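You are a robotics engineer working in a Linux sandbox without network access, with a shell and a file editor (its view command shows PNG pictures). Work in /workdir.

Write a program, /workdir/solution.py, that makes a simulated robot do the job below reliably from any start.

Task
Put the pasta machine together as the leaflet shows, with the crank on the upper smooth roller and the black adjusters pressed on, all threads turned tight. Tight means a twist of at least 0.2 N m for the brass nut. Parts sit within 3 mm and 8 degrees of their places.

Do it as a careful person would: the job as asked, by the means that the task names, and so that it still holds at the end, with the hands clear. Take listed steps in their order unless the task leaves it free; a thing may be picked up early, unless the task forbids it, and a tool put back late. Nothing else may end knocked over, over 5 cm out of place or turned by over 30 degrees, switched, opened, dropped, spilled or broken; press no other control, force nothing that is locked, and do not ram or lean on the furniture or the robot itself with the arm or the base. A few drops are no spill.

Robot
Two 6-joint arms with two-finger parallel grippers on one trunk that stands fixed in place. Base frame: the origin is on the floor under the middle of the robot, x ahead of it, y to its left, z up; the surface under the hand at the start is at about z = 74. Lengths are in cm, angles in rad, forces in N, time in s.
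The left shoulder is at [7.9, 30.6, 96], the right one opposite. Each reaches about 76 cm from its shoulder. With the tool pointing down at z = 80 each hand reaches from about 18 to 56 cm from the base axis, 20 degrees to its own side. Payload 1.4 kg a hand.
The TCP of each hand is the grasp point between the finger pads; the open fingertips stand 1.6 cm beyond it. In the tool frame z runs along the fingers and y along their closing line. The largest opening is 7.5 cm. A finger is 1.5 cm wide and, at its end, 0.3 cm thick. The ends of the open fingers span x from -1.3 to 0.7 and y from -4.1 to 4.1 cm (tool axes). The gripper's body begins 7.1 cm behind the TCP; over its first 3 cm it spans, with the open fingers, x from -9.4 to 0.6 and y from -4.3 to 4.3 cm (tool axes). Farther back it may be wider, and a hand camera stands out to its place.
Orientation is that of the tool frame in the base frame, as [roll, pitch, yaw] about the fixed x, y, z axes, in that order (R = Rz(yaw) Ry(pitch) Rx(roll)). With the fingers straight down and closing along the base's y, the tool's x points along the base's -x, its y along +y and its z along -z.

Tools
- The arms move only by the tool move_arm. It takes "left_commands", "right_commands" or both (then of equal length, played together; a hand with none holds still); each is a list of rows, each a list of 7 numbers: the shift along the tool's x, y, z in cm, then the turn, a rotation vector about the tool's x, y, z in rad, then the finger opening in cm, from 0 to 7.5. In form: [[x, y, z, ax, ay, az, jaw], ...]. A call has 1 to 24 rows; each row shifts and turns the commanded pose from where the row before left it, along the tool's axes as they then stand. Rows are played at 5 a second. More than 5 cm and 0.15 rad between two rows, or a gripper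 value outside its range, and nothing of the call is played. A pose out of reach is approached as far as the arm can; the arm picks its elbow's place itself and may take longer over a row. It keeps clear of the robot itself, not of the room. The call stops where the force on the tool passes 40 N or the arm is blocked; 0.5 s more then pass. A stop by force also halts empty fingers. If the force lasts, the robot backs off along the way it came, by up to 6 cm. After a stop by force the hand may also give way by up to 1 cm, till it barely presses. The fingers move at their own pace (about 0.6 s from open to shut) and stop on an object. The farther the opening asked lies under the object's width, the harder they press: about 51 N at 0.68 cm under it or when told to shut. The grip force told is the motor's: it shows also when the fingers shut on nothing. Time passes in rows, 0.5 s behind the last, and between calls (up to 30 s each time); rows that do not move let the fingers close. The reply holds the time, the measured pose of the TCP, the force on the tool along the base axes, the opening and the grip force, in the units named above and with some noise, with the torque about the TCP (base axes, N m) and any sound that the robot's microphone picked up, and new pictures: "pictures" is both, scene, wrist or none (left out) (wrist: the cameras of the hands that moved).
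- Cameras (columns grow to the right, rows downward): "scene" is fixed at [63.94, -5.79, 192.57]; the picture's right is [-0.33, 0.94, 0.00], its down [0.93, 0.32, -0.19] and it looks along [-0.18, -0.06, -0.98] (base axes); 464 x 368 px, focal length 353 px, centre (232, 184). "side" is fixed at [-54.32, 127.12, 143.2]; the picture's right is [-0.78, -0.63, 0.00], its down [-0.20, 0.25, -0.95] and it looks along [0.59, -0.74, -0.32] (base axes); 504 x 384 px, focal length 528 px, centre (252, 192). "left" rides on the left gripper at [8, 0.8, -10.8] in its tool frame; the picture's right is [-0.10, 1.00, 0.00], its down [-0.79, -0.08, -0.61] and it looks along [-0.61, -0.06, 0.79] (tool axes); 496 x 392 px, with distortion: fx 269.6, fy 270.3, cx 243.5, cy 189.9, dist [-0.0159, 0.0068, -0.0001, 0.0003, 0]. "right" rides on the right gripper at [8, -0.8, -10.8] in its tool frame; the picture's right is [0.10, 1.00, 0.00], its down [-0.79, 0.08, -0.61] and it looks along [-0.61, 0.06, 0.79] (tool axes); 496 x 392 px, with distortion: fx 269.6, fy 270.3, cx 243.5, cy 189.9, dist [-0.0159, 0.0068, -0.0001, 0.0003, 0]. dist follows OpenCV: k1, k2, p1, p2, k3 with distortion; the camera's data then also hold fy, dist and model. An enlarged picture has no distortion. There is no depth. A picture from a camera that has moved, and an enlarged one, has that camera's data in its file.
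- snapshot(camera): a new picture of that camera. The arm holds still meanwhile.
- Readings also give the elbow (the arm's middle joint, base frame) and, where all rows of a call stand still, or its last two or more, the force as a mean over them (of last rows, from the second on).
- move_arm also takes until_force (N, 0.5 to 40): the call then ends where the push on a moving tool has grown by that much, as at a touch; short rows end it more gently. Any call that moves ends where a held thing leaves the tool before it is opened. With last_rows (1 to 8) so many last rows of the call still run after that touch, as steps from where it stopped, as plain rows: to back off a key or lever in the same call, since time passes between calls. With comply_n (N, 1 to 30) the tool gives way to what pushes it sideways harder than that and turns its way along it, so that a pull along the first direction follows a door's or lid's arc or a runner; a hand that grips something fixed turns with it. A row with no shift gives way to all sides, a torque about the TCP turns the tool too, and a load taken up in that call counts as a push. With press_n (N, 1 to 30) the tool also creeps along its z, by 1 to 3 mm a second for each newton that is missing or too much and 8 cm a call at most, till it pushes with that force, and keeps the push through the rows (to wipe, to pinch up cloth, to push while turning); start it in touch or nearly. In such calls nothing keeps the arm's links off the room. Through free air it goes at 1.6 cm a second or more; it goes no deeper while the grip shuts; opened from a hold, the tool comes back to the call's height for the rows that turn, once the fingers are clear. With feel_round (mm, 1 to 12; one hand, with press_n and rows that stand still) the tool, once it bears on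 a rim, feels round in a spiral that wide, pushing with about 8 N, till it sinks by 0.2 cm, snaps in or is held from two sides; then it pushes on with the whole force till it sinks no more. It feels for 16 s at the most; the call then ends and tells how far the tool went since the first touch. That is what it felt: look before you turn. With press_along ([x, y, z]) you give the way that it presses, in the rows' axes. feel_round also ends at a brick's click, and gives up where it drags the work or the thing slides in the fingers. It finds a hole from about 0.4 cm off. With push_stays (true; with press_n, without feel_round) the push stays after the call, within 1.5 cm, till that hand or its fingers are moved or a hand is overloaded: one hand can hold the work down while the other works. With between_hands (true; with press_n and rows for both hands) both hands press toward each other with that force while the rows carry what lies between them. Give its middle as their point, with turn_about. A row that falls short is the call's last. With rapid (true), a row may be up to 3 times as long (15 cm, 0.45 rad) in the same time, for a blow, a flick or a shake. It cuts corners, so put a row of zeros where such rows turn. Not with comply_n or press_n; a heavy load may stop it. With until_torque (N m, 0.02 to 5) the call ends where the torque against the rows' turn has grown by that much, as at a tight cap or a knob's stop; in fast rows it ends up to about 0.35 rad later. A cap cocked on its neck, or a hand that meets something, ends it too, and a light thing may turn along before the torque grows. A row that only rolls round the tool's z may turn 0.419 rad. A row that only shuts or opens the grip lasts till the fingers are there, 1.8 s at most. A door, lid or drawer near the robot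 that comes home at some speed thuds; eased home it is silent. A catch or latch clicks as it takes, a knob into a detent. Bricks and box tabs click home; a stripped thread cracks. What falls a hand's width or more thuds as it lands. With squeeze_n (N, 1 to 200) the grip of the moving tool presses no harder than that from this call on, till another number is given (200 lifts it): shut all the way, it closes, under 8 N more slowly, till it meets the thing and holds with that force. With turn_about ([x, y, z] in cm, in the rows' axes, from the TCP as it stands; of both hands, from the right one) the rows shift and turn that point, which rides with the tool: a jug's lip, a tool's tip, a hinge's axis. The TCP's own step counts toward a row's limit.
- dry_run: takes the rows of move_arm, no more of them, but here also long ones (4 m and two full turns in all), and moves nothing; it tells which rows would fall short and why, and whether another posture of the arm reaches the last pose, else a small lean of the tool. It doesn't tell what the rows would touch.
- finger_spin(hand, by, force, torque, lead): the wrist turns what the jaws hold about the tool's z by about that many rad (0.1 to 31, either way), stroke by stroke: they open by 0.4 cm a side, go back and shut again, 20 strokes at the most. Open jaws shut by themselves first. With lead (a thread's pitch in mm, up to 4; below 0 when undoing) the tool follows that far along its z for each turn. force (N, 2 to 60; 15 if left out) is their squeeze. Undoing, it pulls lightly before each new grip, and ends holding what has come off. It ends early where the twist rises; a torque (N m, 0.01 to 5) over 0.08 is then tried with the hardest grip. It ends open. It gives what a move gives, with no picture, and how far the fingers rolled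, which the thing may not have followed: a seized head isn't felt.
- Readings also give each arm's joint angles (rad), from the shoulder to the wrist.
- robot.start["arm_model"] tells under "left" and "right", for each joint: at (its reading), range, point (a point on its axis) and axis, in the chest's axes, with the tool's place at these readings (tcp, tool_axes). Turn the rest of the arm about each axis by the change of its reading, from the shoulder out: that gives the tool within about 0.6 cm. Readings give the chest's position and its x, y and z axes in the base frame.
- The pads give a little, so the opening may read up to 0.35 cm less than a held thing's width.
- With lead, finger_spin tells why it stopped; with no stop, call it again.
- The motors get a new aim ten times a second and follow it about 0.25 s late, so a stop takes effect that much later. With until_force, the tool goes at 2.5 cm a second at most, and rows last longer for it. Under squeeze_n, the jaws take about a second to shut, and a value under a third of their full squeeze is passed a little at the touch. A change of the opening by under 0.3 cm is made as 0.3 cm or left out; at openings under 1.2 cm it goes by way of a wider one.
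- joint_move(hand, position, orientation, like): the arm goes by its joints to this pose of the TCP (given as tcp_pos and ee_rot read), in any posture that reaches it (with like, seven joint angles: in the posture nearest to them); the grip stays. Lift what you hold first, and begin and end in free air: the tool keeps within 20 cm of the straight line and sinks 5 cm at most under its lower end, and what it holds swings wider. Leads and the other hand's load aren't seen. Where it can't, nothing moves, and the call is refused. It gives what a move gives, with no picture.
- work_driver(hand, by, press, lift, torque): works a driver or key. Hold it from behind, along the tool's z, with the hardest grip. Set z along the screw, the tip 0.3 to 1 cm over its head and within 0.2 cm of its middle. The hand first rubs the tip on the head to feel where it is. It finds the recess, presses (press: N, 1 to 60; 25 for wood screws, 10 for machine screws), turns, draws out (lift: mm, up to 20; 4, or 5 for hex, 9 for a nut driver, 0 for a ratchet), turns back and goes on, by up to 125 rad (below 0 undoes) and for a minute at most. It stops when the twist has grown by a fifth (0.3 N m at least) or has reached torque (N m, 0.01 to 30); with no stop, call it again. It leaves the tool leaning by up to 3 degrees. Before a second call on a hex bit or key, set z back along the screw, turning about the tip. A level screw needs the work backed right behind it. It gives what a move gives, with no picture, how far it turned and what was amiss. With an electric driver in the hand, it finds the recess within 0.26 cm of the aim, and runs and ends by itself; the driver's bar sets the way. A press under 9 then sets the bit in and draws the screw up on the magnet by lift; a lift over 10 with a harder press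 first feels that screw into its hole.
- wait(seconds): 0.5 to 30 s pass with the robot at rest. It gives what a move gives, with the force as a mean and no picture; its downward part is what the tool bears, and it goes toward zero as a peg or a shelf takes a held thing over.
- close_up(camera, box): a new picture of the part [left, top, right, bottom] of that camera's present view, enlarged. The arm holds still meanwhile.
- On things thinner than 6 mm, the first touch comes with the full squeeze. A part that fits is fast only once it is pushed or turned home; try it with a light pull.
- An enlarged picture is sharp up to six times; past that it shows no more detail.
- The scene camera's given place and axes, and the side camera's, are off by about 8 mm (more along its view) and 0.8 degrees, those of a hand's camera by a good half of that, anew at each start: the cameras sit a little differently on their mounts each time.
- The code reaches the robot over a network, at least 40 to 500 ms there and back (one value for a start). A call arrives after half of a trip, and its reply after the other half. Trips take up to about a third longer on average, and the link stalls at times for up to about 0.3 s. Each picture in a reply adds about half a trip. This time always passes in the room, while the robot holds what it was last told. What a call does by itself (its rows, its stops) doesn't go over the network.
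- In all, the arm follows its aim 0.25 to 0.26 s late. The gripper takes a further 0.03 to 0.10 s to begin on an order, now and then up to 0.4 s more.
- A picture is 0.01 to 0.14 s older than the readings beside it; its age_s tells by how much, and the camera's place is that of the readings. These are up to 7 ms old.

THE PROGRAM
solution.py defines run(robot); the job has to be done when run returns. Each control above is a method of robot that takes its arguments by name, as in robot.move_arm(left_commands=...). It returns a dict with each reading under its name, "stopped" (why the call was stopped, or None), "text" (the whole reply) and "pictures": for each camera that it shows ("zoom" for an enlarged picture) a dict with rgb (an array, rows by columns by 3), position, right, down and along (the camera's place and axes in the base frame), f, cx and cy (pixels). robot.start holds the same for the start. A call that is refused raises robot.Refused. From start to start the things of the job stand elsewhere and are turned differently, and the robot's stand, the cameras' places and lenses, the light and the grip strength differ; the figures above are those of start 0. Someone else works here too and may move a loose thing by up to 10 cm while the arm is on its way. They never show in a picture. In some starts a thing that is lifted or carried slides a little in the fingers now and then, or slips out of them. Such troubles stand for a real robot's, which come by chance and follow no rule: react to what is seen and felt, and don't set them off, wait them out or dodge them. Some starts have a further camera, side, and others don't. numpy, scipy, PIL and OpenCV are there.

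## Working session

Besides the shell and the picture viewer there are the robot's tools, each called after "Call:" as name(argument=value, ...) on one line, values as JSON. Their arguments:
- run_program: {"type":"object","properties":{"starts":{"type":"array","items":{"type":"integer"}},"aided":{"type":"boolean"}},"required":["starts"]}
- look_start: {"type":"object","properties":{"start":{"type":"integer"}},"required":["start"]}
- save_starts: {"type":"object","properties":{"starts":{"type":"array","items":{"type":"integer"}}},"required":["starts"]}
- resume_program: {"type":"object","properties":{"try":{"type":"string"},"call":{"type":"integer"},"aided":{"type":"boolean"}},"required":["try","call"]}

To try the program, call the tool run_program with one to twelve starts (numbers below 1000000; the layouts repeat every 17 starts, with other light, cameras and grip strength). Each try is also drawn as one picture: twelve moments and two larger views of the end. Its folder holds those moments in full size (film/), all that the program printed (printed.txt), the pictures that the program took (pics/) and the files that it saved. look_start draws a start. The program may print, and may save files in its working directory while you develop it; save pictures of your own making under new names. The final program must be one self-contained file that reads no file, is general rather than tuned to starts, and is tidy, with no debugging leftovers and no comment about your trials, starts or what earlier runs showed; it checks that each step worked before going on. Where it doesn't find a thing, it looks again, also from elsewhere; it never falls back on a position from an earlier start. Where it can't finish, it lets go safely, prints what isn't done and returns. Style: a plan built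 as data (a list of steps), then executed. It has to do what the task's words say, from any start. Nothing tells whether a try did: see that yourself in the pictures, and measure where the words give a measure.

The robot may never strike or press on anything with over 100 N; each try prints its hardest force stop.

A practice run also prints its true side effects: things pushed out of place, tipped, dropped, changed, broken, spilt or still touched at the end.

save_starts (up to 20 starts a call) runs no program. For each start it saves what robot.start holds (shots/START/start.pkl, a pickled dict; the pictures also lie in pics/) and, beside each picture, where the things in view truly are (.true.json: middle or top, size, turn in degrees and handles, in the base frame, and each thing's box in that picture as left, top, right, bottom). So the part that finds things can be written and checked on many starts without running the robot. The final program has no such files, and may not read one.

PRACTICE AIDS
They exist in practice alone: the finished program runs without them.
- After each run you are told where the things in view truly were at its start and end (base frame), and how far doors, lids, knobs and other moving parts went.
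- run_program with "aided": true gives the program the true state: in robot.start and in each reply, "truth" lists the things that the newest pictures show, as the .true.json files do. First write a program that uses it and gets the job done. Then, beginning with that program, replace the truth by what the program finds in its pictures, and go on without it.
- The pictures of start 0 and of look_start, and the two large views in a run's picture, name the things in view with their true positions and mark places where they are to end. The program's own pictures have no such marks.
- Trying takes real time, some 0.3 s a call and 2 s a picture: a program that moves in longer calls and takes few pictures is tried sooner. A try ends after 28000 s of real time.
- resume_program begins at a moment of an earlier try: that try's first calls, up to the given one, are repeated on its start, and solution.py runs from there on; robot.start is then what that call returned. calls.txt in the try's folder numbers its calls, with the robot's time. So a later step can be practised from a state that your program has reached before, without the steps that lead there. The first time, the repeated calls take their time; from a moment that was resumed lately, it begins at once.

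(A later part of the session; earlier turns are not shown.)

Call:
run_program(starts=[164,165,168,169,170,171])

```text
start 164: the program ran to its end; ended at 2272 s after 1403 calls; force stops 0; side effects: none; picture: runs/081_start164/film.png
truly, at the start (base frame, cm): machine base middle [49.9, -2.4, 80.6], turned 91.0 degrees; smooth roller middle [40.6, 27.3, 76.6], turned -89.0 degrees; ribbed roller middle [47.1, 27.4, 76.6], turned -89.0 degrees; smooth roller middle [60.7, 29.3, 75.5], turned 149.0 degrees; ribbed roller middle [34.1, 27.1, 76.6], turned -89.0 degrees; slide block middle [32.6, 2.2, 75.0], turned -62.0 degrees; slide block middle [46.8, -21.2, 75.0], turned 93.0 degrees; side frame middle [54.5, -28.7, 79.9], turned -91.0 degrees; top bar middle [41.8, -27.6, 75.8], turned 172.0 degrees; slide block middle [29.4, 27.7, 75.0], turned 158.0 degrees; slide block middle [39.1, 11.2, 75.0], turned 131.0 degrees; side frame middle [54.4, -35.7, 79.9], turned -91.0 degrees; top bar middle [51.6, -44.9, 75.1], turned 141.0 degrees; gear guard middle [65.8, 14.6, 79.4], turned 135.0 degrees; crank handle middle [35.4, -10.1, 75.0], turned -70.0 degrees; brass nut middle [65.4, -10.0, 74.9], turned -94.0 degrees
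truly, at the end (base frame, cm): machine base middle [43.4, -2.3, 80.6], turned 91.0 degrees; smooth roller middle [39.9, -0.1, 82.1], turned 90.0 degrees; ribbed roller middle [46.9, 0.2, 82.1], turned 91.0 degrees; smooth roller middle [39.8, 0.0, 79.5], turned 91.0 degrees; ribbed roller middle [46.9, 0.2, 79.5], turned 91.0 degrees; slide block middle [47.0, -8.7, 83.6], turned -90.0 degrees; slide block middle [40.0, -8.8, 83.6], turned 90.0 degrees; side frame middle [43.3, 7.8, 80.3], turned -89.0 degrees; top bar middle [43.3, 7.8, 85.8], turned 91.0 degrees; slide block middle [39.8, 7.7, 83.6], turned 91.0 degrees; slide block middle [46.8, 7.9, 83.6], turned 91.0 degrees; side frame middle [43.5, -8.8, 80.3], turned -90.0 degrees; top bar middle [43.4, -8.8, 85.8], turned 91.0 degrees; gear guard middle [43.4, -11.7, 80.6], turned 91.0 degrees; crank handle middle [39.8, 12.5, 79.2], turned 91.0 degrees; brass nut middle [43.3, 7.8, 86.9], turned 65.0 degrees
fit the top bar at the crank end: the fingers missed the top bar
fit the crank: the crank is not where it was
the pasta machine is put together

start 165: the program ran to its end; ended at 2059 s after 1240 calls; force stops 0; side effects: none; picture: runs/081_start165/film.png
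truly, at the start (base frame, cm): machine base middle [62.1, 6.4, 80.6], turned 72.0 degrees; smooth roller middle [46.5, 42.7, 76.6], turned -85.0 degrees; ribbed roller middle [53.0, 43.3, 76.6], turned -85.0 degrees; smooth roller middle [59.4, 43.8, 76.6], turned -85.0 degrees; ribbed roller middle [40.0, 42.2, 76.6], turned -85.0 degrees; slide block middle [34.4, 40.8, 75.0], turned 123.0 degrees; slide block middle [39.6, -0.9, 75.0], turned 174.0 degrees; side frame middle [58.4, -14.6, 79.9], turned -81.0 degrees; top bar middle [62.5, -16.9, 75.9], turned 98.0 degrees; slide block middle [34.6, 45.7, 75.0], turned 154.0 degrees; slide block middle [55.6, 23.7, 75.0], turned -176.0 degrees; side frame middle [59.5, -21.5, 79.9], turned -81.0 degrees; top bar middle [40.0, -15.9, 76.3], turned -61.0 degrees; gear guard middle [73.7, 34.7, 79.4], turned -73.0 degrees; crank handle middle [40.5, 8.1, 75.0], turned -122.0 degrees; brass nut middle [47.2, 21.7, 74.9], turned 149.0 degrees
truly, at the end (base frame, cm): machine base middle [37.7, 6.1, 80.6], turned 80.0 degrees; smooth roller middle [34.7, 9.2, 79.5], turned 80.0 degrees; ribbed roller middle [41.5, 7.7, 79.5], turned 80.0 degrees; smooth roller middle [34.6, 9.2, 82.1], turned 80.0 degrees; ribbed roller middle [41.6, 7.8, 82.1], turned 80.0 degrees; slide block middle [40.0, -0.9, 83.6], turned 79.0 degrees; slide block middle [36.0, 16.7, 83.6], turned 79.0 degrees; side frame middle [39.5, 16.1, 80.3], turned -101.0 degrees; top bar middle [39.5, 16.1, 85.8], turned 80.0 degrees; slide block middle [33.0, 0.4, 83.6], turned 79.0 degrees; slide block middle [43.0, 15.4, 83.6], turned -101.0 degrees; side frame middle [36.5, -0.3, 80.3], turned -101.0 degrees; top bar middle [36.5, -0.2, 85.8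], turned 80.0 degrees; gear guard middle [57.4, 22.6, 79.4], turned -29.0 degrees; crank handle middle [45.7, -37.4, 75.0], turned 91.0 degrees; brass nut middle [39.5, 16.1, 86.9], turned -95.0 degrees
fit the gear guard: no grip works for the gear guard
fit the gear guard: no grip works for the gear guard
fit the gear guard: no grip works for the gear guard
fit the gear guard: no grip works for the gear guard
fit the gear guard: no grip works for the gear guard
fit the gear guard: no grip works for the gear guard
fit the gear guard: no grip works for the gear guard
fit the gear guard: no grip works for the gear guard
not done: fit the gear guard; fit the adjuster at the guard end; press home the adjuster at the guard end; fit the adjuster at the crank end; press home the adjuster at the crank end; fit the crank; settle the crank; draw the hands back

start 168: the program ran to its end; ended at 1756 s after 936 calls; force stops 0; side effects: none; picture: runs/081_start168/film.png
truly, at the start (base frame, cm): machine base middle [49.9, 2.4, 80.6], turned -91.0 degrees; smooth roller middle [47.2, 34.4, 76.6], turned -100.0 degrees; ribbed roller middle [53.6, 33.3, 76.6], turned -100.0 degrees; smooth roller middle [70.6, 27.7, 75.4], turned 6.0 degrees; ribbed roller middle [40.8, 35.5, 76.6], turned -100.0 degrees; slide block middle [63.7, 15.1, 75.0], turned 156.0 degrees; slide block middle [50.4, 17.8, 75.0], turned 21.0 degrees; side frame middle [54.7, -24.0, 79.9], turned -90.0 degrees; top bar middle [28.9, -20.2, 75.1], turned -177.0 degrees; slide block middle [66.6, 10.1, 75.0], turned 177.0 degrees; slide block middle [60.8, 9.8, 75.0], turned 13.0 degrees; side frame middle [54.7, -31.0, 79.9], turned -90.0 degrees; top bar middle [38.4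, -31.7, 76.3], turned 95.0 degrees; gear guard middle [64.5, -1.1, 79.4], turned 140.0 degrees; crank handle middle [33.7, -7.0, 75.0], turned -94.0 degrees; brass nut middle [52.6, -14.8, 74.9], turned -46.0 degrees
truly, at the end (base frame, cm): machine base middle [41.0, 1.9, 80.6], turned -93.0 degrees; smooth roller middle [44.4, -0.6, 79.5], turned -93.0 degrees; ribbed roller middle [37.4, -0.3, 79.5], turned -94.0 degrees; smooth roller middle [44.4, -0.6, 82.1], turned -93.0 degrees; ribbed roller middle [37.4, -0.3, 82.1], turned -94.0 degrees; slide block middle [43.9, -8.4, 83.6], turned 87.0 degrees; slide block middle [44.9, 8.2, 83.6], turned 87.0 degrees; side frame middle [41.4, 8.3, 80.3], turned -93.0 degrees; top bar middle [41.4, 8.3, 85.8], turned -93.0 degrees; slide block middle [37.0, -8.0, 83.6], turned 87.0 degrees; slide block middle [38.0, 8.5, 83.6], turned 87.0 degrees; side frame middle [40.4, -8.2, 80.3], turned -93.0 degrees; top bar middle [40.4, -8.2, 85.8], turned -93.0 degrees; gear guard middle [41.6, 11.3, 80.6], turned -93.0 degrees; crank handle middle [43.6, -13.1, 79.2], turned -94.0 degrees; brass nut middle [40.4, -8.2, 86.9], turned 107.0 degrees
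fit the brass nut at the crank end: the brass nut is not where it was
the pasta machine is put together

start 169: the program ran to its end; ended at 1756 s after 959 calls; force stops 0; side effects: none; picture: runs/081_start169/film.png
truly, at the start (base frame, cm): machine base middle [55.3, 7.3, 80.6], turned -88.0 degrees; smooth roller middle [44.9, 35.9, 76.6], turned -91.0 degrees; ribbed roller middle [63.2, 45.6, 75.3], turned 95.0 degrees; smooth roller middle [57.9, 35.8, 76.6], turned -91.0 degrees; ribbed roller middle [38.4, 36.0, 76.6], turned -91.0 degrees; slide block middle [40.6, 21.2, 75.0], turned -160.0 degrees; slide block middle [52.5, 24.0, 75.0], turned 91.0 degrees; side frame middle [68.0, -17.5, 79.9], turned -89.0 degrees; top bar middle [57.3, -34.5, 75.1], turned 39.0 degrees; slide block middle [36.2, 17.1, 75.0], turned 91.0 degrees; slide block middle [39.9, -2.8, 75.0], turned 99.0 degrees; side frame middle [68.1, -24.5, 79.9], turned -89.0 degrees; top bar middle [34.8, -22.3, 75.1], turned -7.0 degrees; gear guard middle [71.0, 7.9, 79.4], turned -12.0 degrees; crank handle middle [39.2, 6.8, 75.0], turned -89.0 degrees; brass nut middle [60.6, -11.1, 74.9], turned 31.0 degrees
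truly, at the end (base frame, cm): machine base middle [42.6, 0.5, 80.6], turned -93.0 degrees; smooth roller middle [46.0, -1.9, 79.5], turned -93.0 degrees; ribbed roller middle [38.9, -1.7, 79.5], turned -93.0 degrees; smooth roller middle [46.0, -1.8, 82.1], turned -93.0 degrees; ribbed roller middle [39.0, -1.6, 82.1], turned -93.0 degrees; slide block middle [45.6, -9.7, 83.6], turned -93.0 degrees; slide block middle [39.4, 7.2, 83.6], turned 87.0 degrees; side frame middle [42.1, -9.6, 80.3], turned -93.0 degrees; top bar middle [42.9, 7.0, 85.8], turned -92.0 degrees; slide block middle [38.7, -9.5, 83.6], turned 87.0 degrees; slide block middle [46.4, 6.9, 83.6], turned 88.0 degrees; side frame middle [42.9, 7.0, 80.3], turned -92.0 degrees; top bar middle [42.1, -9.6, 85.8], turned -93.0 degrees; gear guard middle [43.0, 10.0, 80.6], turned -93.0 degrees; crank handle middle [45.3, -14.4, 79.2], turned -93.0 degrees; brass nut middle [42.9, 7.0, 86.9], turned 44.0 degrees
the pasta machine is put together

start 170: the program ran to its end; ended at 1890 s after 929 calls; force stops 0; side effects: none; picture: runs/081_start170/film.png
truly, at the start (base frame, cm): machine base middle [49.6, -5.1, 80.6], turned -90.0 degrees; smooth roller middle [48.0, 25.2, 76.6], turned -105.0 degrees; ribbed roller middle [54.3, 23.5, 76.6], turned -105.0 degrees; smooth roller middle [67.7, 20.7, 75.5], turned 164.0 degrees; ribbed roller middle [41.8, 26.8, 76.6], turned -105.0 degrees; slide block middle [38.8, 10.0, 75.0], turned 142.0 degrees; slide block middle [30.7, -9.9, 75.0], turned -149.0 degrees; side frame middle [56.8, -37.5, 79.9], turned -85.0 degrees; top bar middle [40.2, -54.4, 75.1], turned -85.0 degrees; slide block middle [35.0, 0.9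, 75.0], turned 29.0 degrees; slide block middle [66.0, -14.1, 75.0], turned 90.0 degrees; side frame middle [57.4, -44.5, 79.9], turned -85.0 degrees; top bar middle [61.0, -27.0, 75.1], turned -83.0 degrees; gear guard middle [62.2, -0.8, 79.4], turned 9.0 degrees; crank handle middle [35.6, -19.5, 75.0], turned -92.0 degrees; brass nut middle [36.1, -27.3, 74.9], turned 113.0 degrees
truly, at the end (base frame, cm): machine base middle [42.1, -1.0, 80.6], turned -83.0 degrees; smooth roller middle [45.8, -2.8, 79.5], turned -83.0 degrees; ribbed roller middle [38.9, -3.7, 79.5], turned -84.0 degrees; smooth roller middle [45.9, -2.8, 82.1], turned -83.0 degrees; ribbed roller middle [38.9, -3.7, 82.1], turned -83.0 degrees; slide block middle [39.8, -11.5, 83.6], turned 97.0 degrees; slide block middle [44.8, 5.9, 83.6], turned -83.0 degrees; side frame middle [43.3, -11.0, 80.3], turned -83.0 degrees; top bar middle [41.4, 5.4, 85.8], turned -84.0 degrees; slide block middle [37.9, 5.0, 83.6], turned 97.0 degrees; slide block middle [46.7, -10.6, 83.6], turned 97.0 degrees; side frame middle [41.4, 5.5, 80.3], turned -83.0 degrees; top bar middle [43.3, -11.0, 85.8], turned -84.0 degrees; gear guard middle [41.0, 8.4, 80.6], turned -83.0 degrees; crank handle middle [47.3, -15.2, 79.2], turned -83.0 degrees; brass nut middle [43.2, -11.0, 86.9], turned -34.0 degrees
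the pasta machine is put together

start 171: the program ran to its end; ended at 1893 s after 1022 calls; force stops 0; side effects: none; picture: runs/081_start171/film.png
truly, at the start (base frame, cm): machine base middle [59.0, 14.0, 80.6], turned -81.0 degrees; smooth roller middle [39.7, 46.3, 76.6], turned -103.0 degrees; ribbed roller middle [46.1, 44.9, 76.6], turned -103.0 degrees; smooth roller middle [59.0, 50.1, 75.5], turned 36.0 degrees; ribbed roller middle [33.4, 47.7, 76.6], turned -103.0 degrees; slide block middle [44.7, 12.1, 75.0], turned -59.0 degrees; slide block middle [40.6, 20.9, 75.0], turned -87.0 degrees; side frame middle [54.7, -14.0, 79.9], turned -90.0 degrees; top bar middle [34.2, -12.9, 76.3], turned -110.0 degrees; slide block middle [30.7, 14.4, 75.0], turned 76.0 degrees; slide block middle [45.5, -6.3, 75.0], turned 95.0 degrees; side frame middle [54.7, -21.0, 79.9], turned -90.0 degrees; top bar middle [65.7, -6.5, 75.1], turned -80.0 degrees; gear guard middle [65.7, 33.8, 79.4], turned -101.0 degrees; crank handle middle [41.7, 3.8, 75.0], turned -78.0 degrees; brass nut middle [61.6, -28.5, 74.9], turned -106.0 degrees
truly, at the end (base frame, cm): machine base middle [41.9, 5.2, 80.6], turned -101.0 degrees; smooth roller middle [44.9, 2.3, 79.5], turned -101.0 degrees; ribbed roller middle [38.1, 3.6, 79.5], turned -101.0 degrees; smooth roller middle [44.9, 2.3, 82.1], turned -101.0 degrees; ribbed roller middle [38.0, 3.6, 82.1], turned -101.0 degrees; slide block middle [46.5, 10.9, 83.6], turned -101.0 degrees; slide block middle [36.6, -4.0, 83.6], turned -101.0 degrees; side frame middle [43.1, 11.6, 80.3], turned -101.0 degrees; top bar middle [43.2, 11.6, 85.8], turned -101.0 degrees; slide block middle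 [43.4, -5.3, 83.6], turned -101.0 degrees; slide block middle [39.7, 12.2, 83.6], turned 79.0 degrees; side frame middle [40.0, -4.7, 80.3], turned -101.0 degrees; top bar middle [40.1, -4.7, 85.8], turned -101.0 degrees; gear guard middle [43.7, 14.5, 80.6], turned -101.0 degrees; crank handle middle [42.7, -10.0, 79.2], turned -101.0 degrees; brass nut middle [40.0, -4.7, 86.9], turned -65.0 degrees
bring the base within reach: the crank is not where it was
fit the upper ribbed roller: the ribbed roller slipped out of the fingers
the pasta machine is put together
```

```bash
cd /workdir; cmp solution.py keep/final_081.py && echo same; ls runs/081_start165; cat runs/081_start165/printed.txt; wc -l runs/081_start165/calls.txt; tail -n 60 runs/081_start165/calls.txt | cut -c1-200; grep -n "no grip works" src/*.py
```

```text
same
calls.txt
film
film.png
pics
printed.txt
solution.py
fit the gear guard: no grip works for the gear guard
fit the gear guard: no grip works for the gear guard
fit the gear guard: no grip works for the gear guard
fit the gear guard: no grip works for the gear guard
fit the gear guard: no grip works for the gear guard
fit the gear guard: no grip works for the gear guard
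fit the gear guard: no grip works for the gear guard
fit the gear guard: no grip works for the gear guard
not done: fit the gear guard; fit the adjuster at the guard end; press home the adjuster at the guard end; fit the adjuster at the crank end; press home the adjuster at the crank end; fit the crank; settle the crank; draw the hands back
1240 runs/081_start165/calls.txt
1181 1968.7 s move_arm
1182 1968.8 s close_up
1183 1972.0 s move_arm
1184 1972.1 s close_up
1185 1975.2 s move_arm
1186 1975.3 s close_up
1187 1978.0 s move_arm
1188 1978.8 s joint_move
1189 1978.8 s close_up
1190 1981.9 s move_arm
1191 1982.0 s close_up
1192 1983.5 s wait
1193 1987.5 s move_arm
1194 1990.7 s move_arm
1195 1990.8 s snapshot
1196 1990.9 s close_up
1197 1991.0 s close_up
1198 1991.1 s close_up
1199 1991.2 s close_up
1200 1991.2 s close_up
1201 1991.3 s close_up
1202 1991.5 s close_up
1203 1991.5 s close_up
1204 1991.7 s close_up
1205 1991.7 s close_up
1206 1991.8 s close_up
1207 1991.9 s close_up
1208 1996.7 s move_arm
1209 1999.7 s move_arm
1210 1999.7 s close_up
1211 2003.9 s move_arm
1212 2004.0 s close_up
1213 2009.3 s move_arm
1214 2013.0 s move_arm
1215 2013.1 s close_up
1216 2017.0 s move_arm
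1217 2017.0 s close_up
1218 2021.5 s move_arm
1219 2025.1 s move_arm
1220 2025.2 s close_up
1221 2028.4 s move_arm
1222 2028.5 s close_up
1223 2031.9 s move_arm
1224 2032.0 s close_up
1225 2035.2 s move_arm
1226 2035.2 s close_up
1227 2038.1 s move_arm
1228 2038.1 s close_up
1229 2041.3 s move_arm
1230 2041.3 s close_up
1231 2044.2 s move_arm
1232 2044.2 s close_up
1233 2047.4 s move_arm
1234 2047.5 s close_up
1235 2050.9 s move_arm
1236 2051.0 s close_up
1237 2054.2 s move_arm
1238 2054.2 s close_up
1239 2055.8 s wait
1240 2059.2 s move_arm
src/m_handle.py:206:    raise Trouble(f"no grip works for the {thing.kind.name}")
src/m_seat.py:72:    raise Trouble(f"no grip works for the {seat.kind.name}")
```

View /workdir/runs/081_start165/film.png

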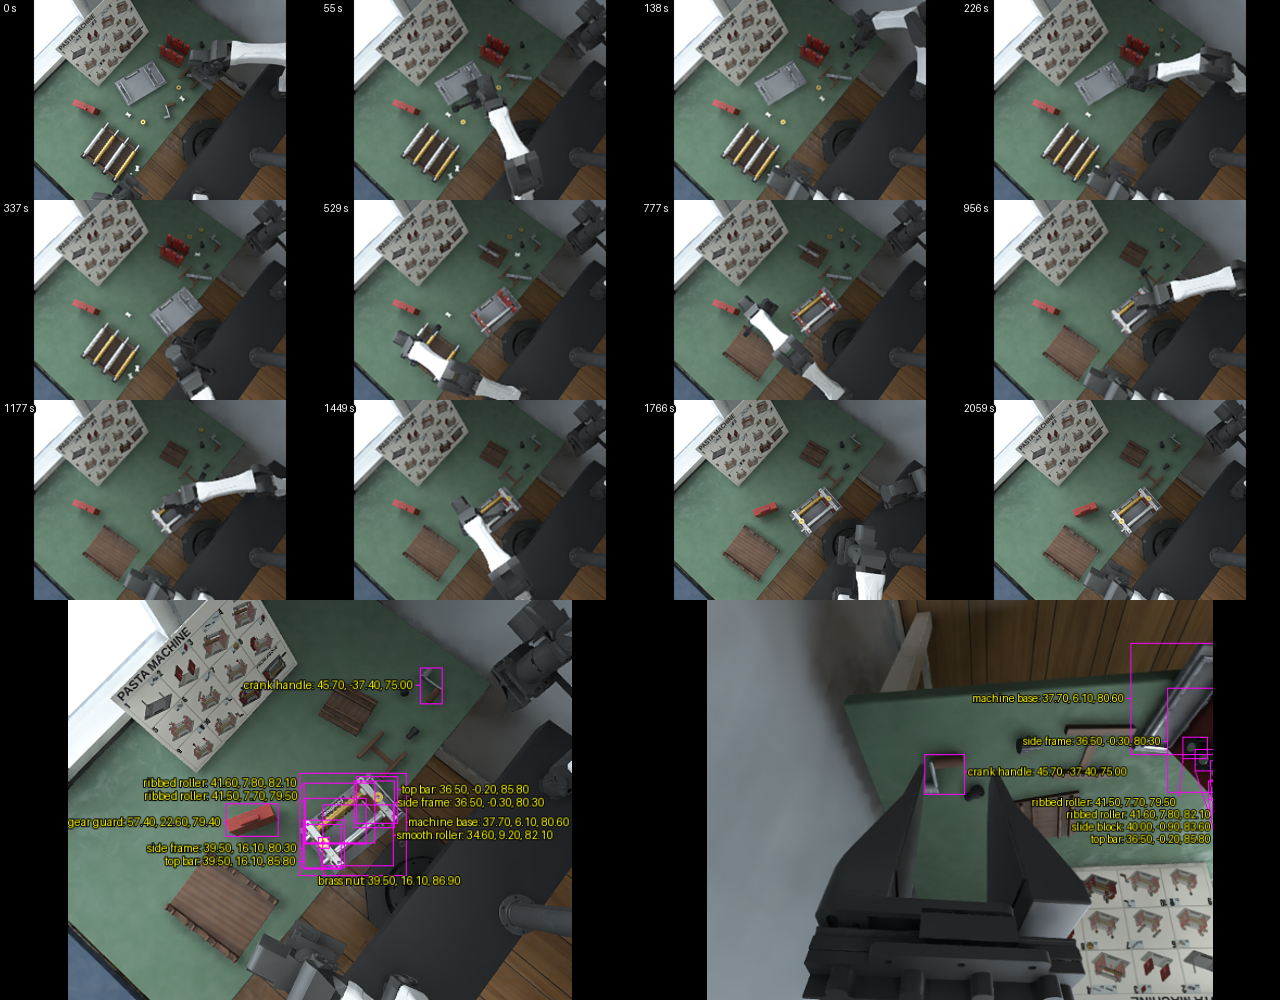

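```bash
cd /workdir; sed -n 1,110p src/m_seat.py; ls -la --time-style=full-iso runs/081_start171/printed.txt runs/081_start164/printed.txt
```

```text
# ---------------------------------------------------------------- seating a part in the machine

class Seat:
    """Where a part belongs in the machine's frame, and the straight way in.

    gates are the heights over the seat at which the part can catch (at the first also by ledge lower), rest is the
    height to which it sinks by itself, shy is an offset that keeps it off its neighbours till the last gate,
    push lists the forces that send it home, and rolls are the turns about the way in with which it is put on.
    A watched seat takes only such grips as let the hand's camera see the machine."""

    def __init__(self, name, kind, T, gates, out=EZ, ledge=0.0, rest=0.0, shy=(0, 0, 0), most_lean=math.pi, push=(), rolls=(0.0,), watched=True):
        self.name, self.kind, self.T, self.gates, self.out, self.ledge, self.watched = name, kind, T, gates, out, ledge, watched
        self.rest, self.shy, self.most_lean, self.push = rest, np.array(shy, float), most_lean, push
        self.entries = [T @ turn(out, roll) for roll in rolls]

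    def stations(self, world, thing, holder=None):
        way = world.machine[:3, :3] @ self.out * (self.gates[0] + HOVER)
        most_lean = self.most_lean + 8 * DEG * bool(holder)
        return [Station(world, thing, world.machine @ T, way, True, self.watched, most_lean, holder) for T in self.entries]


HOVER = 1.2
PROBES = [math.sqrt(max(0, k - 2)) * np.array([math.cos(2.4 * k), math.sin(2.4 * k)]) for k in range(32)]


def clear_machine(world):
    """Takes fallen parts off the machine; one that has not been seen since it fell is first looked for there."""
    for kind in world.unfound():
        if kind in world.fallen & world.unsought:
            search_closely(world, kind, everywhere=False)
    world.unsought.clear()
    for thing in in_the_way(world, world.machine, [t for t in world.loose() if t.fell and t.score > 0.6]):
        set_aside(world, thing)


def fetch(world, seat):
    """Gets a part for this seat into a hand that can seat it, regripping on the table if need be."""
    for arm in world.arms.values():
        if arm.held:
            look_at_held(world, arm)
            T = handiest(seat.stations(world, arm.held, arm), world.obstacles()) if arm.held.kind is seat.kind else None
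            if T is not None:
                return use(world, arm), T
            put_away(world, arm)
    is_found = lambda least: any(t.score > least for t in world.loose(seat.kind))
    if not is_found(0.6):
        look_over_table(world)
    if not is_found(0.6 if seat.kind in world.fallen or any(kind is seat.kind for kind, _ in world.refuted) else 0.0):
        search_closely(world, seat.kind)
    clear_machine(world)
    for _ in range(10):
        things, options = sorted(world.loose(seat.kind), key=lambda t: t.score < 0.6), []
        if not things:
            raise Trouble(f"no {seat.kind.name} is in sight")
        for thing in things:
            chain = plan_move(world, thing, seat.stations(world, thing))
            if chain:
                price = len(chain) + chain[0][0].best[chain[0][1]] / 8 + 3 * (thing.score < 0.6)
                options.append((price, len(options), thing, chain))
                if price < 2:
                    break
        if not options:
            make_room(world, things)
            continue
        _, _, thing, chain = min(options)
        start, column, station = chain[0]
        arm, T, grip = start.choice(column)
        if pick(world, use(world, arm), thing, T, grip):
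            if station.final:
                return arm, station.choice(column)[1]
            put_down(world, arm, station.choice(column)[1])
    raise Trouble(f"no grip works for the {seat.kind.name}")


class Seating:
    """A held part on its way into a seat."""

    def __init__(self, world, arm, seat, T):
        self.world, self.arm, self.seat, self.thing = world, arm, seat, arm.held
        wanted = inv(world.machine) @ T
        self.T = min((seat.kind.twin_nearest(entry, wanted) for entry in seat.entries), key=lambda entry: gap(entry, wanted)[1])
        self.hold, self.width = arm.hold, arm.width
        self.across = np.array([axis for axis in np.eye(3) if not axis @ seat.out])
        self.target, self.bias, self.tapped, self.highest = np.zeros(3), np.zeros(3), None, {}

    def tool(self, height, aside=(0, 0, 0), twist=0.0):
        """The tool's pose with the part at this height over its seat."""
        T = nudge(self.T, np.concatenate([height * self.seat.out + aside, twist * self.seat.out]))
        return self.world.machine @ T @ inv(self.arm.grasp)

    @property
    def place(self):
        """The offset of the part's tip from its seat, in the machine's axes."""
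        return (inv(self.world.machine) @ self.arm.tool @ self.arm.grasp)[:3, 3] - self.T[:3, 3]

    @property
    def height(self):
        return self.place @ self.seat.out

    @property
    def aside(self):
        return self.place - self.height * self.seat.out

    @property
    def tilt(self):
        return rotvec(inv(self.world.machine) @ self.arm.tool @ self.arm.grasp @ inv(self.T))

    def picture(self):
        """A picture of the part and its seat, already used to place the machine."""
        world, arm = self.world, self.arm
-rw-r--r-- 1 agent agent 144 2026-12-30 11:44:33.462910233 +0000 runs/081_start164/printed.txt
-rw-r--r-- 1 agent agent 167 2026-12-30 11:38:32.237737324 +0000 runs/081_start171/printed.txt
```

```bash
cd /workdir; sed -n 1,330p src/m_handle.py
```

```text
# ---------------------------------------------------------------- picking up and putting down

def look_at_held(world, arm, grasps=None, freedom=1.0, view=None, enough=0.62):
    """Finds how the held thing sits in the fingers, searching more widely if it has slid."""
    view = view or world.close_up(arm, apply(arm.tool @ arm.grasp, arm.held.shape.corners), 1.5)
    poses, fits = [arm.tool @ grasp for grasp in grasps or [arm.grasp]], []
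    for scale in (freedom, 3.0):
        cov = spread(scale * np.array([0.25, 0.1, 0.25]), scale * np.array([2.0, 4.0, 2.0]), arm.tool)
        fits.append(world.sight_held(arm, view, poses, cov, arm.tool[:3, 3]))
        if fits[0].support > enough:
            break
    best = fits[-1] if fits[-1].support > fits[0].support + 0.06 else fits[0]
    if best.support > 0.35:
        arm.hold = inv(view.T) @ best.T
    return best.support


def refute(world, thing):
    world.forget(thing)
    world.refuted += [(thing.kind, thing.sighted_at), (thing.kind, thing.centre)]


def examine(world, thing):
    """Places a loose thing anew by a look from above, or else strikes it out."""
    thing.examined, arm = True, arm_beside(world, thing.centre)
    look_from_elsewhere(world, arm, apply(thing.T, thing.shape.outline), [thing])
    if not world.sight_thing(arm, thing):
        refute(world, thing)
        raise Trouble(f"the {thing.kind.name} is not where it was")


def arm_beside(world, point):
    """The arm on whose side a point lies, with the other one out of its way."""
    return use(world, min(world.arms.values(), key=lambda arm: np.linalg.norm(arm.kin.root - point)))


def search_closely(world, kind, everywhere=True):
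    """Looks for a missing part with the hands' cameras: in and round the machine, where one fell, and then all over the table."""
    patch = np.array([(x, y, 1.0) for x in np.linspace(-7, 7, 6) for y in np.linspace(-7, 7, 6)])
    places = [apply(world.machine, (x, 0, 1.2)) for x in (0, 0, -13, 13)] + world.drops.get(kind, [])[-1:]
    for place in places + [(x, y, world.level) for y in (-40, -20, 0, 20, 40, -57, 57) for x in (38, 58) if everywhere]:
        points = patch + place
        if world.on_table(points.mean(0)):
            arm = arm_beside(world, points.mean(0))
            look_from_elsewhere(world, arm, points[world.obstacles().distance(points) > 0.3])
            if world.scan(arm, kind, points.mean(0)):
                return


def close_fingers(arm, width):
    """Shuts the fingers on a thing of about this width; step by step, so that a bad bite does not flick it away."""
    if width > 1.2:
        jaws = [jaw for jaw in width + np.array([0.95, 0.6, 0.25, -0.1, -0.45]) if jaw < arm.jaw - 0.3]
        arm.jaw = float(jaws[-1])
        arm.play([[0, 0, 0, 0, 0, 0, float(jaw)] for jaw in jaws])
        while arm.jaw > 0.7 and arm.width < arm.jaw + 0.15:
            arm.grip(arm.jaw - 0.35)
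    arm.grip(0.0)


def take_hold(world, arm, thing, T, grip):
    """Closes the fingers on a loose thing; gives their offset from the grip, or None if another grip is due.

    A grip that comes to nothing stays on the list of letdowns, which makes it dearer from then on."""
    kind, planned = thing.kind, T @ grip.T
    world.letdowns.append((arm, planned))
    try:
        travel(world, arm, planned @ shift(z=-STAND_OFF), grip.width + grip.slack, rest=2)
    except NoWay:
        return None
    if not world.sight_thing(arm, thing):
        examine(world, thing)
        return None
    T = kind.levelled(kind.twin_nearest(thing.T, T))
    tool = T @ grip.T
    distance, angle = gap(tool, planned)
    room = clearance(world, arm, world.raised(kind.shape, T) @ grip.T, grip.width + grip.slack, world.obstacles([thing]))[0]
    trace("pick", arm.hand, kind.name, "off %.2f %.1f room %.2f margin %.2f" % (distance, angle / DEG, room, arm.kin.margin(tool)[0]))
    if distance > 1.5 or angle > 12 * DEG:
        world.letdowns.pop()
        return None
    if arm.kin.margin(tool)[0] < 0 or room < -0.1:
        return None
    if arm.reach(tool @ shift(z=-2.2), 0.25) > 0.8:
        return None
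    if arm.reach(tool, 0.2, tries=2) > 0.45 and arm.reach(tool, 0.4, tries=4) > 0.55:
        trace("POOR: pick miss", arm.miss(tool))
        arm.glide(tool @ shift(z=-STAND_OFF), 1.2, free=False)
        return None
    slip = inv(arm.tool) @ tool
    trace("closing", slip[:3, 3])
    close_fingers(arm, grip.width)
    if arm.width < max(0.25, 0.6 * grip.width - 0.2) or arm.width > grip.width + 1.2:
        let_go(arm, grip.width + grip.slack + 0.5)
        if any(np.linalg.norm(thing.centre - centre) < 2 for centre in world.misses):
            refute(world, thing)
        world.misses.append(thing.centre)
        raise Trouble(f"the fingers missed the {kind.name}")
    world.letdowns.pop()
    return pose(slip[:3, 3] * (1, 0, 1), rot(rotvec(slip) * EY))


def pick(world, arm, thing, T, grip):
    """Lifts a loose thing; gives False, with the hand empty, if another grip is due."""
    slip = take_hold(world, arm, thing, T, grip)
    if slip is None:
        return False
    kind, tool, grasps = thing.kind, arm.tool, [slip @ inv(grip.settled), slip @ inv(grip.T)]
    arm.held, arm.hold, arm.load, arm.gripped = thing, inv(arm.mount) @ grasps[0], kind.weight, grip
    arm.glide(moved(arm.tool, (0, 0, 2.8)), 0.9, rest=2)
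    check_hold(world, arm)
    support = look_at_held(world, arm, grasps[:1 + grip.poor])
    if support < 0.76 and kind.shape.radius < 2.5 and is_turned_over(world, arm, support):
        trace("POOR: TURNED OVER")
        thing.T = tool @ arm.grasp
        put_away(world, arm)
    return bool(arm.held)


def is_turned_over(world, arm, support):
    """Whether a small part fits the picture of the fingers much better with another side up."""
    hold, centre = arm.hold, pose(arm.held.shape.centre)
    grasps = [arm.grasp @ centre @ turn(axis, k * QUARTER) @ inv(centre) for axis in (EX, EY) for k in (1, 2, 3)]
    if look_at_held(world, arm, grasps) < support + 0.1:
        arm.hold = hold
    return arm.hold is not hold


class Slipped(Trouble):
    """A part has left the fingers."""


def lose(world, arm):
    """Notes that the held thing has fallen; gives its name."""
    thing, arm.held, arm.load = arm.held, None, 0.0
    trace("LOST", thing.kind.name, apply(arm.tool @ arm.grasp, thing.shape.centre))
    world.forget(thing)
    world.fallen.add(thing.kind)
    world.drops.setdefault(thing.kind, []).append((*arm.tool[:2, 3], world.level))
    return thing.kind.name


def check_hold(world, arm):
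    if arm.held and arm.width < 0.25:
        raise Slipped(f"the {lose(world, arm)} slipped out of the fingers")


def let_go(arm, opening, way=None):
    """Takes the strain off the arm, opens the fingers and draws them away, straight back unless a way is given."""
    arm.relax()
    arm.held, arm.load = None, 0.0
    arm.grip(opening)
    arm.glide(moved(arm.tool, -STAND_OFF * arm.tool[:3, 2] if way is None else way), 1.2, free=False)


def put_down(world, arm, T):
    """Stands the held thing on the table, at T or a twin of it."""
    thing = arm.held
    tools = T @ thing.kind.twins @ inv(arm.grasp)
    room = np.minimum(arm.kin.margin(tools), 0.3) - 0.1 * np.arccos(-tools[:, 2, 2].clip(-1, 1))
    tool = thing.kind.twin_nearest(T, T) @ inv(arm.grasp) if arm.kin.margin(T @ inv(arm.grasp))[0] > 0.02 else tools[room.argmax()]
    travel(world, arm, moved(tool, (0, 0, 2.5)))
    check_hold(world, arm)
    look_at_held(world, arm, freedom=0.5)
    tool = thing.kind.twin_nearest(T, tool @ arm.grasp) @ inv(arm.grasp)
    arm.glide(moved(tool, (0, 0, 0.5)), 1.0)
    arm.load = 0.0
    arm.glide(moved(tool, (0, 0, -0.45)), 0.35, free=False, rest=2)
    landed = arm.tool @ arm.grasp
    trace("put", thing.kind.name, landed[:3, 3] - T[:3, 3])
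    thing.T, thing.cov = moved(landed, (0, 0, world.level - apply(landed, thing.shape.corners)[:, 2].min())), spread((0.2, 0.2, 0.1), 2)
    thing.fell, thing.score = False, 1.0
    let_go(arm, arm.width + max(1.0, arm.gripped.slack))


def put_away(world, arm):
    """Stands the held thing on any free spot, or else back where it was taken from."""
    for spared in (world.reserved(), ()):
        T = handiest(free_spots(world, arm.held, spared, holder=arm), world.obstacles())
        if T is not None:
            try:
                return put_down(world, use(world, arm), T)
            except NoWay:
                continue
    put_down(world, arm, arm.held.T)


def use(world, arm):
    """Gets the other arm out of the way."""
    park(world, arm.partner)
    return arm


def set_aside(world, thing, spared=()):
    """Moves a loose part to a free spot within easy reach, after any that are in the way."""
    thing.shifts += 1
    for _ in range(6):
        chain = plan_move(world, thing, None, spared)
        if chain is None:
            make_room(world, [thing])
            continue
        start, column, spot = chain[0]
        arm, T, grip = start.choice(column)
        if pick(world, use(world, arm), thing, T, grip):
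            return put_down(world, arm, spot.choice(column)[1])
    raise Trouble(f"no grip works for the {thing.kind.name}")


def tug(world, thing):
    """Drags a part that lies too far off to be lifted toward the robot; tells whether there is a way to try that."""
    station, solids = Station(world, thing, thing.T, (0, 0, 0.5), grips=thing.kind.tugs), world.obstacles([thing])
    if not station.is_open(solids):
        return False
    arm, T, grip = station.choice((station.best + station.prices).argmin())
    floor, inward = Floor(world, world.placed([thing])), unit((arm.kin.root - thing.centre) * (1, 1, 0))

    def is_free(way):
        poses = np.array([moved(T, share * way + 0.4 * EZ) for share in (0.3, 0.6, 1)])
        room = min(floor.room(apply(P, thing.shape.outline)).min() for P in poses)
        return room > 0.7 and arm.kin.margin(poses @ grip.T).min() > 0 and clearance(world, arm, poses @ grip.T, grip.width, solids).min() > 0.2

    ways = sorted((length * rot(EZ * a * DEG) @ inward for length in (3, 5, 7, 9) for a in range(-60, 61, 20)), key=lambda way: -way @ inward)
    way = next(filter(is_free, ways), None)
    trace("tug", thing.kind.name, thing.centre, way, station.least_cost(solids), (T @ grip.T)[:3].round(2).tolist())
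    if way is not None and take_hold(world, use(world, arm), thing, T, grip) is not None:
        start = arm.tool
        arm.glide(moved(start, way + 0.4 * EZ), 0.5, free=False, force=2.0 * unit(way), rest=2)
        thing.T, thing.cov = moved(thing.T, (arm.tool - start)[:3, 3] * (1, 1, 0)), spread((0.8, 0.8, 0.1), (1, 1, 8))
        trace("tugged", thing.centre, arm.width)
        let_go(arm, grip.width + grip.slack)
        examine(world, thing)
    return way is not None


def make_room(world, things):
    """Takes away a part that keeps the hands from one of these, or drags one nearer; a doubtful one is first looked at from close by."""
    for thing in things:
        if not thing.examined and (thing.fell or thing.score < 0.75):
            return examine(world, thing)
        blocker = blocker_of(world, thing)
        if blocker:
            return set_aside(world, blocker, [thing.centre + [(x, y, 0) for x in (-16, 8) for y in (-12, 12)]])
    if any(tug(world, thing) for thing in things if thing.kind.tugs and thing.score > 0.6):
        return
    for thing in [t for t in things if t.score < 0.7]:
        refute(world, thing)
    raise Trouble(f"no hand can get at the {things[0].kind.name}")
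```

```bash
cd /workdir; ls dev; ls src; cat dev/trace.py | head -120
```

```text
build.py
data
drops.py
ed.py
ends.py
far.py
far2.py
final.py
lg.sh
lib.py
log.sh
mont.py
q_.py
rig.py
t_aside.py
t_berth.py
t_bite.py
t_bite2.py
t_bite3.py
t_bite4.py
t_bite5.py
t_cal.py
t_cov.py
t_d.py
t_dbg.py
t_far.py
t_farstat.py
t_final.py
t_fric.py
t_gear.py
t_idx.py
t_in.py
t_lean.py
t_pin.py
t_plan.py
t_q.py
t_rest.py
t_self.py
t_show.py
t_stable.py
t_survey.py
t_sv.py
t_taps.py
t_taps2.py
t_tp.py
t_tug.py
t_way.py
t_way2.py
taps.py
trace.py
a_geom.py
b_kin.py
c_shape.py
c_tground.py
d_parts.py
d_tool.py
e_view.py
f_find.py
g_kinds.py
h_calib.py
i_arm.py
j_world.py
k_motion.py
l_plan.py
m_handle.py
m_seat.py
m_thread.py
m_tpress.py
n_job.py
o_run.py
import pickle, sys, os, traceback
np.set_printoptions(precision=2,suppress=True,linewidth=200)
cv2.setNumThreads(1)
_LOG=open('log.txt','w',buffering=1); _REC=open('rec.pkl','wb'); _T0=time.time(); _N=[0,0,0.0]
def trace(*a): print('c%d p%d t%.0f'%tuple(_N),*a,file=_LOG)
def record(*a): pickle.dump(a,_REC); _REC.flush()
class Counted:
    def __init__(s,r): s.r=r; s.start=r.start; s.Refused=r.Refused
    def __getattr__(s,n):
        def call(**k):
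            _N[0]+=1; out=getattr(s.r,n)(**k); _N[1]+=bool(out.get('pictures')); _N[2]=out.get('time',_N[2])
            odd=[l for l in out.get('text','').split('\n') if l and not l.startswith(('time','left_','right_','chest','stops so','left joints','right joints','picture','zoom','camera'))]
            if odd and n!='close_up' and n!='snapshot': trace('TEXT',odd,repr(out.get('heard')))
            return out
        return call
def _names():
    d={id(v):k for k,v in globals().items() if isinstance(v,(type,Kind,Shape)) and getattr(v,'__module__',__name__)==__name__}
    d.update({id(v.shape):k+'.shape' for k,v in globals().items() if isinstance(v,Kind)}); d.update({id(s):'SEATS[%d]'%k for k,s in enumerate(SEATS)}); return d
def checkpoint(world,tag):
    names=_names()
    class P(pickle.Pickler):
        def persistent_id(s,o): return 'ROBOT' if o is world.robot else names.get(id(o))
        def reducer_override(s,o):
            return (getattr,(type(o),'__new__')) if False else NotImplemented
    with open('state_%d.pkl'%_N[0],'wb') as f: P(f,protocol=1).dump(world)
    trace('CHECKPOINT',tag,'real %.0f cpu %.0f'%(time.time()-_T0,time.process_time()))
def restore(robot,f):
    class U(pickle.Unpickler):
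        def persistent_load(s,n): return robot if n=='ROBOT' else eval(n)
    return U(open(f,'rb')).load()
_run=run
def main(robot): _run(robot)
def resume(robot,f):
    world=restore(robot,f); carry_out(world,make_plan())
def run(robot):
    try: main(Counted(robot))
    except Exception: trace(traceback.format_exc()); print('CRASH')
    import resource; trace('END real %.0f cpu %.0f rss %d'%(time.time()-_T0,time.process_time(),resource.getrusage(0).ru_maxrss/1024))
def snap(tag,view,bodies):
    os.makedirs('ov',exist_ok=True); im=view.rgb[:,:,::-1].copy(); bl=Solids((b.shape,b.T) for b in bodies)
    for b in bodies:
        if b.matched:
            e=view.visible(b.shape,b.T,bl,250)
            for p in view.project(apply(b.T,e[:,:3])): cv2.circle(im,(int(p[0]*8),int(p[1]*8)),5,(255,255,0),-1,cv2.LINE_AA,3)
    cv2.imwrite('ov/%04d_%s.jpg'%(_N[0],tag.replace(' ','_')),im)
    names=_names()
    pickle.dump(dict(rgb=cv2.imencode('.jpg',view.rgb,[cv2.IMWRITE_JPEG_QUALITY,96,cv2.IMWRITE_JPEG_SAMPLING_FACTOR,cv2.IMWRITE_JPEG_SAMPLING_FACTOR_444])[1],f=view.f,c=view.c,size=view.size,T=view.T,
        bodies=[(names.get(id(b.shape)) or b.shape.solid_list,b.T,b.matched) for b in bodies]),open('ov/%04d_%s.pkl'%(_N[0],tag.replace(' ','_')),'wb'))
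def record_view(v):
    w=copy.copy(v); w.maps={}; w.paints=None; d=dict(w.__dict__); d['rgb']=cv2.imencode('.jpg',v.rgb,[cv2.IMWRITE_JPEG_QUALITY,97,cv2.IMWRITE_JPEG_SAMPLING_FACTOR,cv2.IMWRITE_JPEG_SAMPLING_FACTOR_444])[1]
    pickle.dump(d,open('view_%d.pkl'%_N[0],'wb'))
_print=print
def print(*a,file=None):
    _print(*a,file=file) if file else _print(' '.join(map(str,a))[:110])
```

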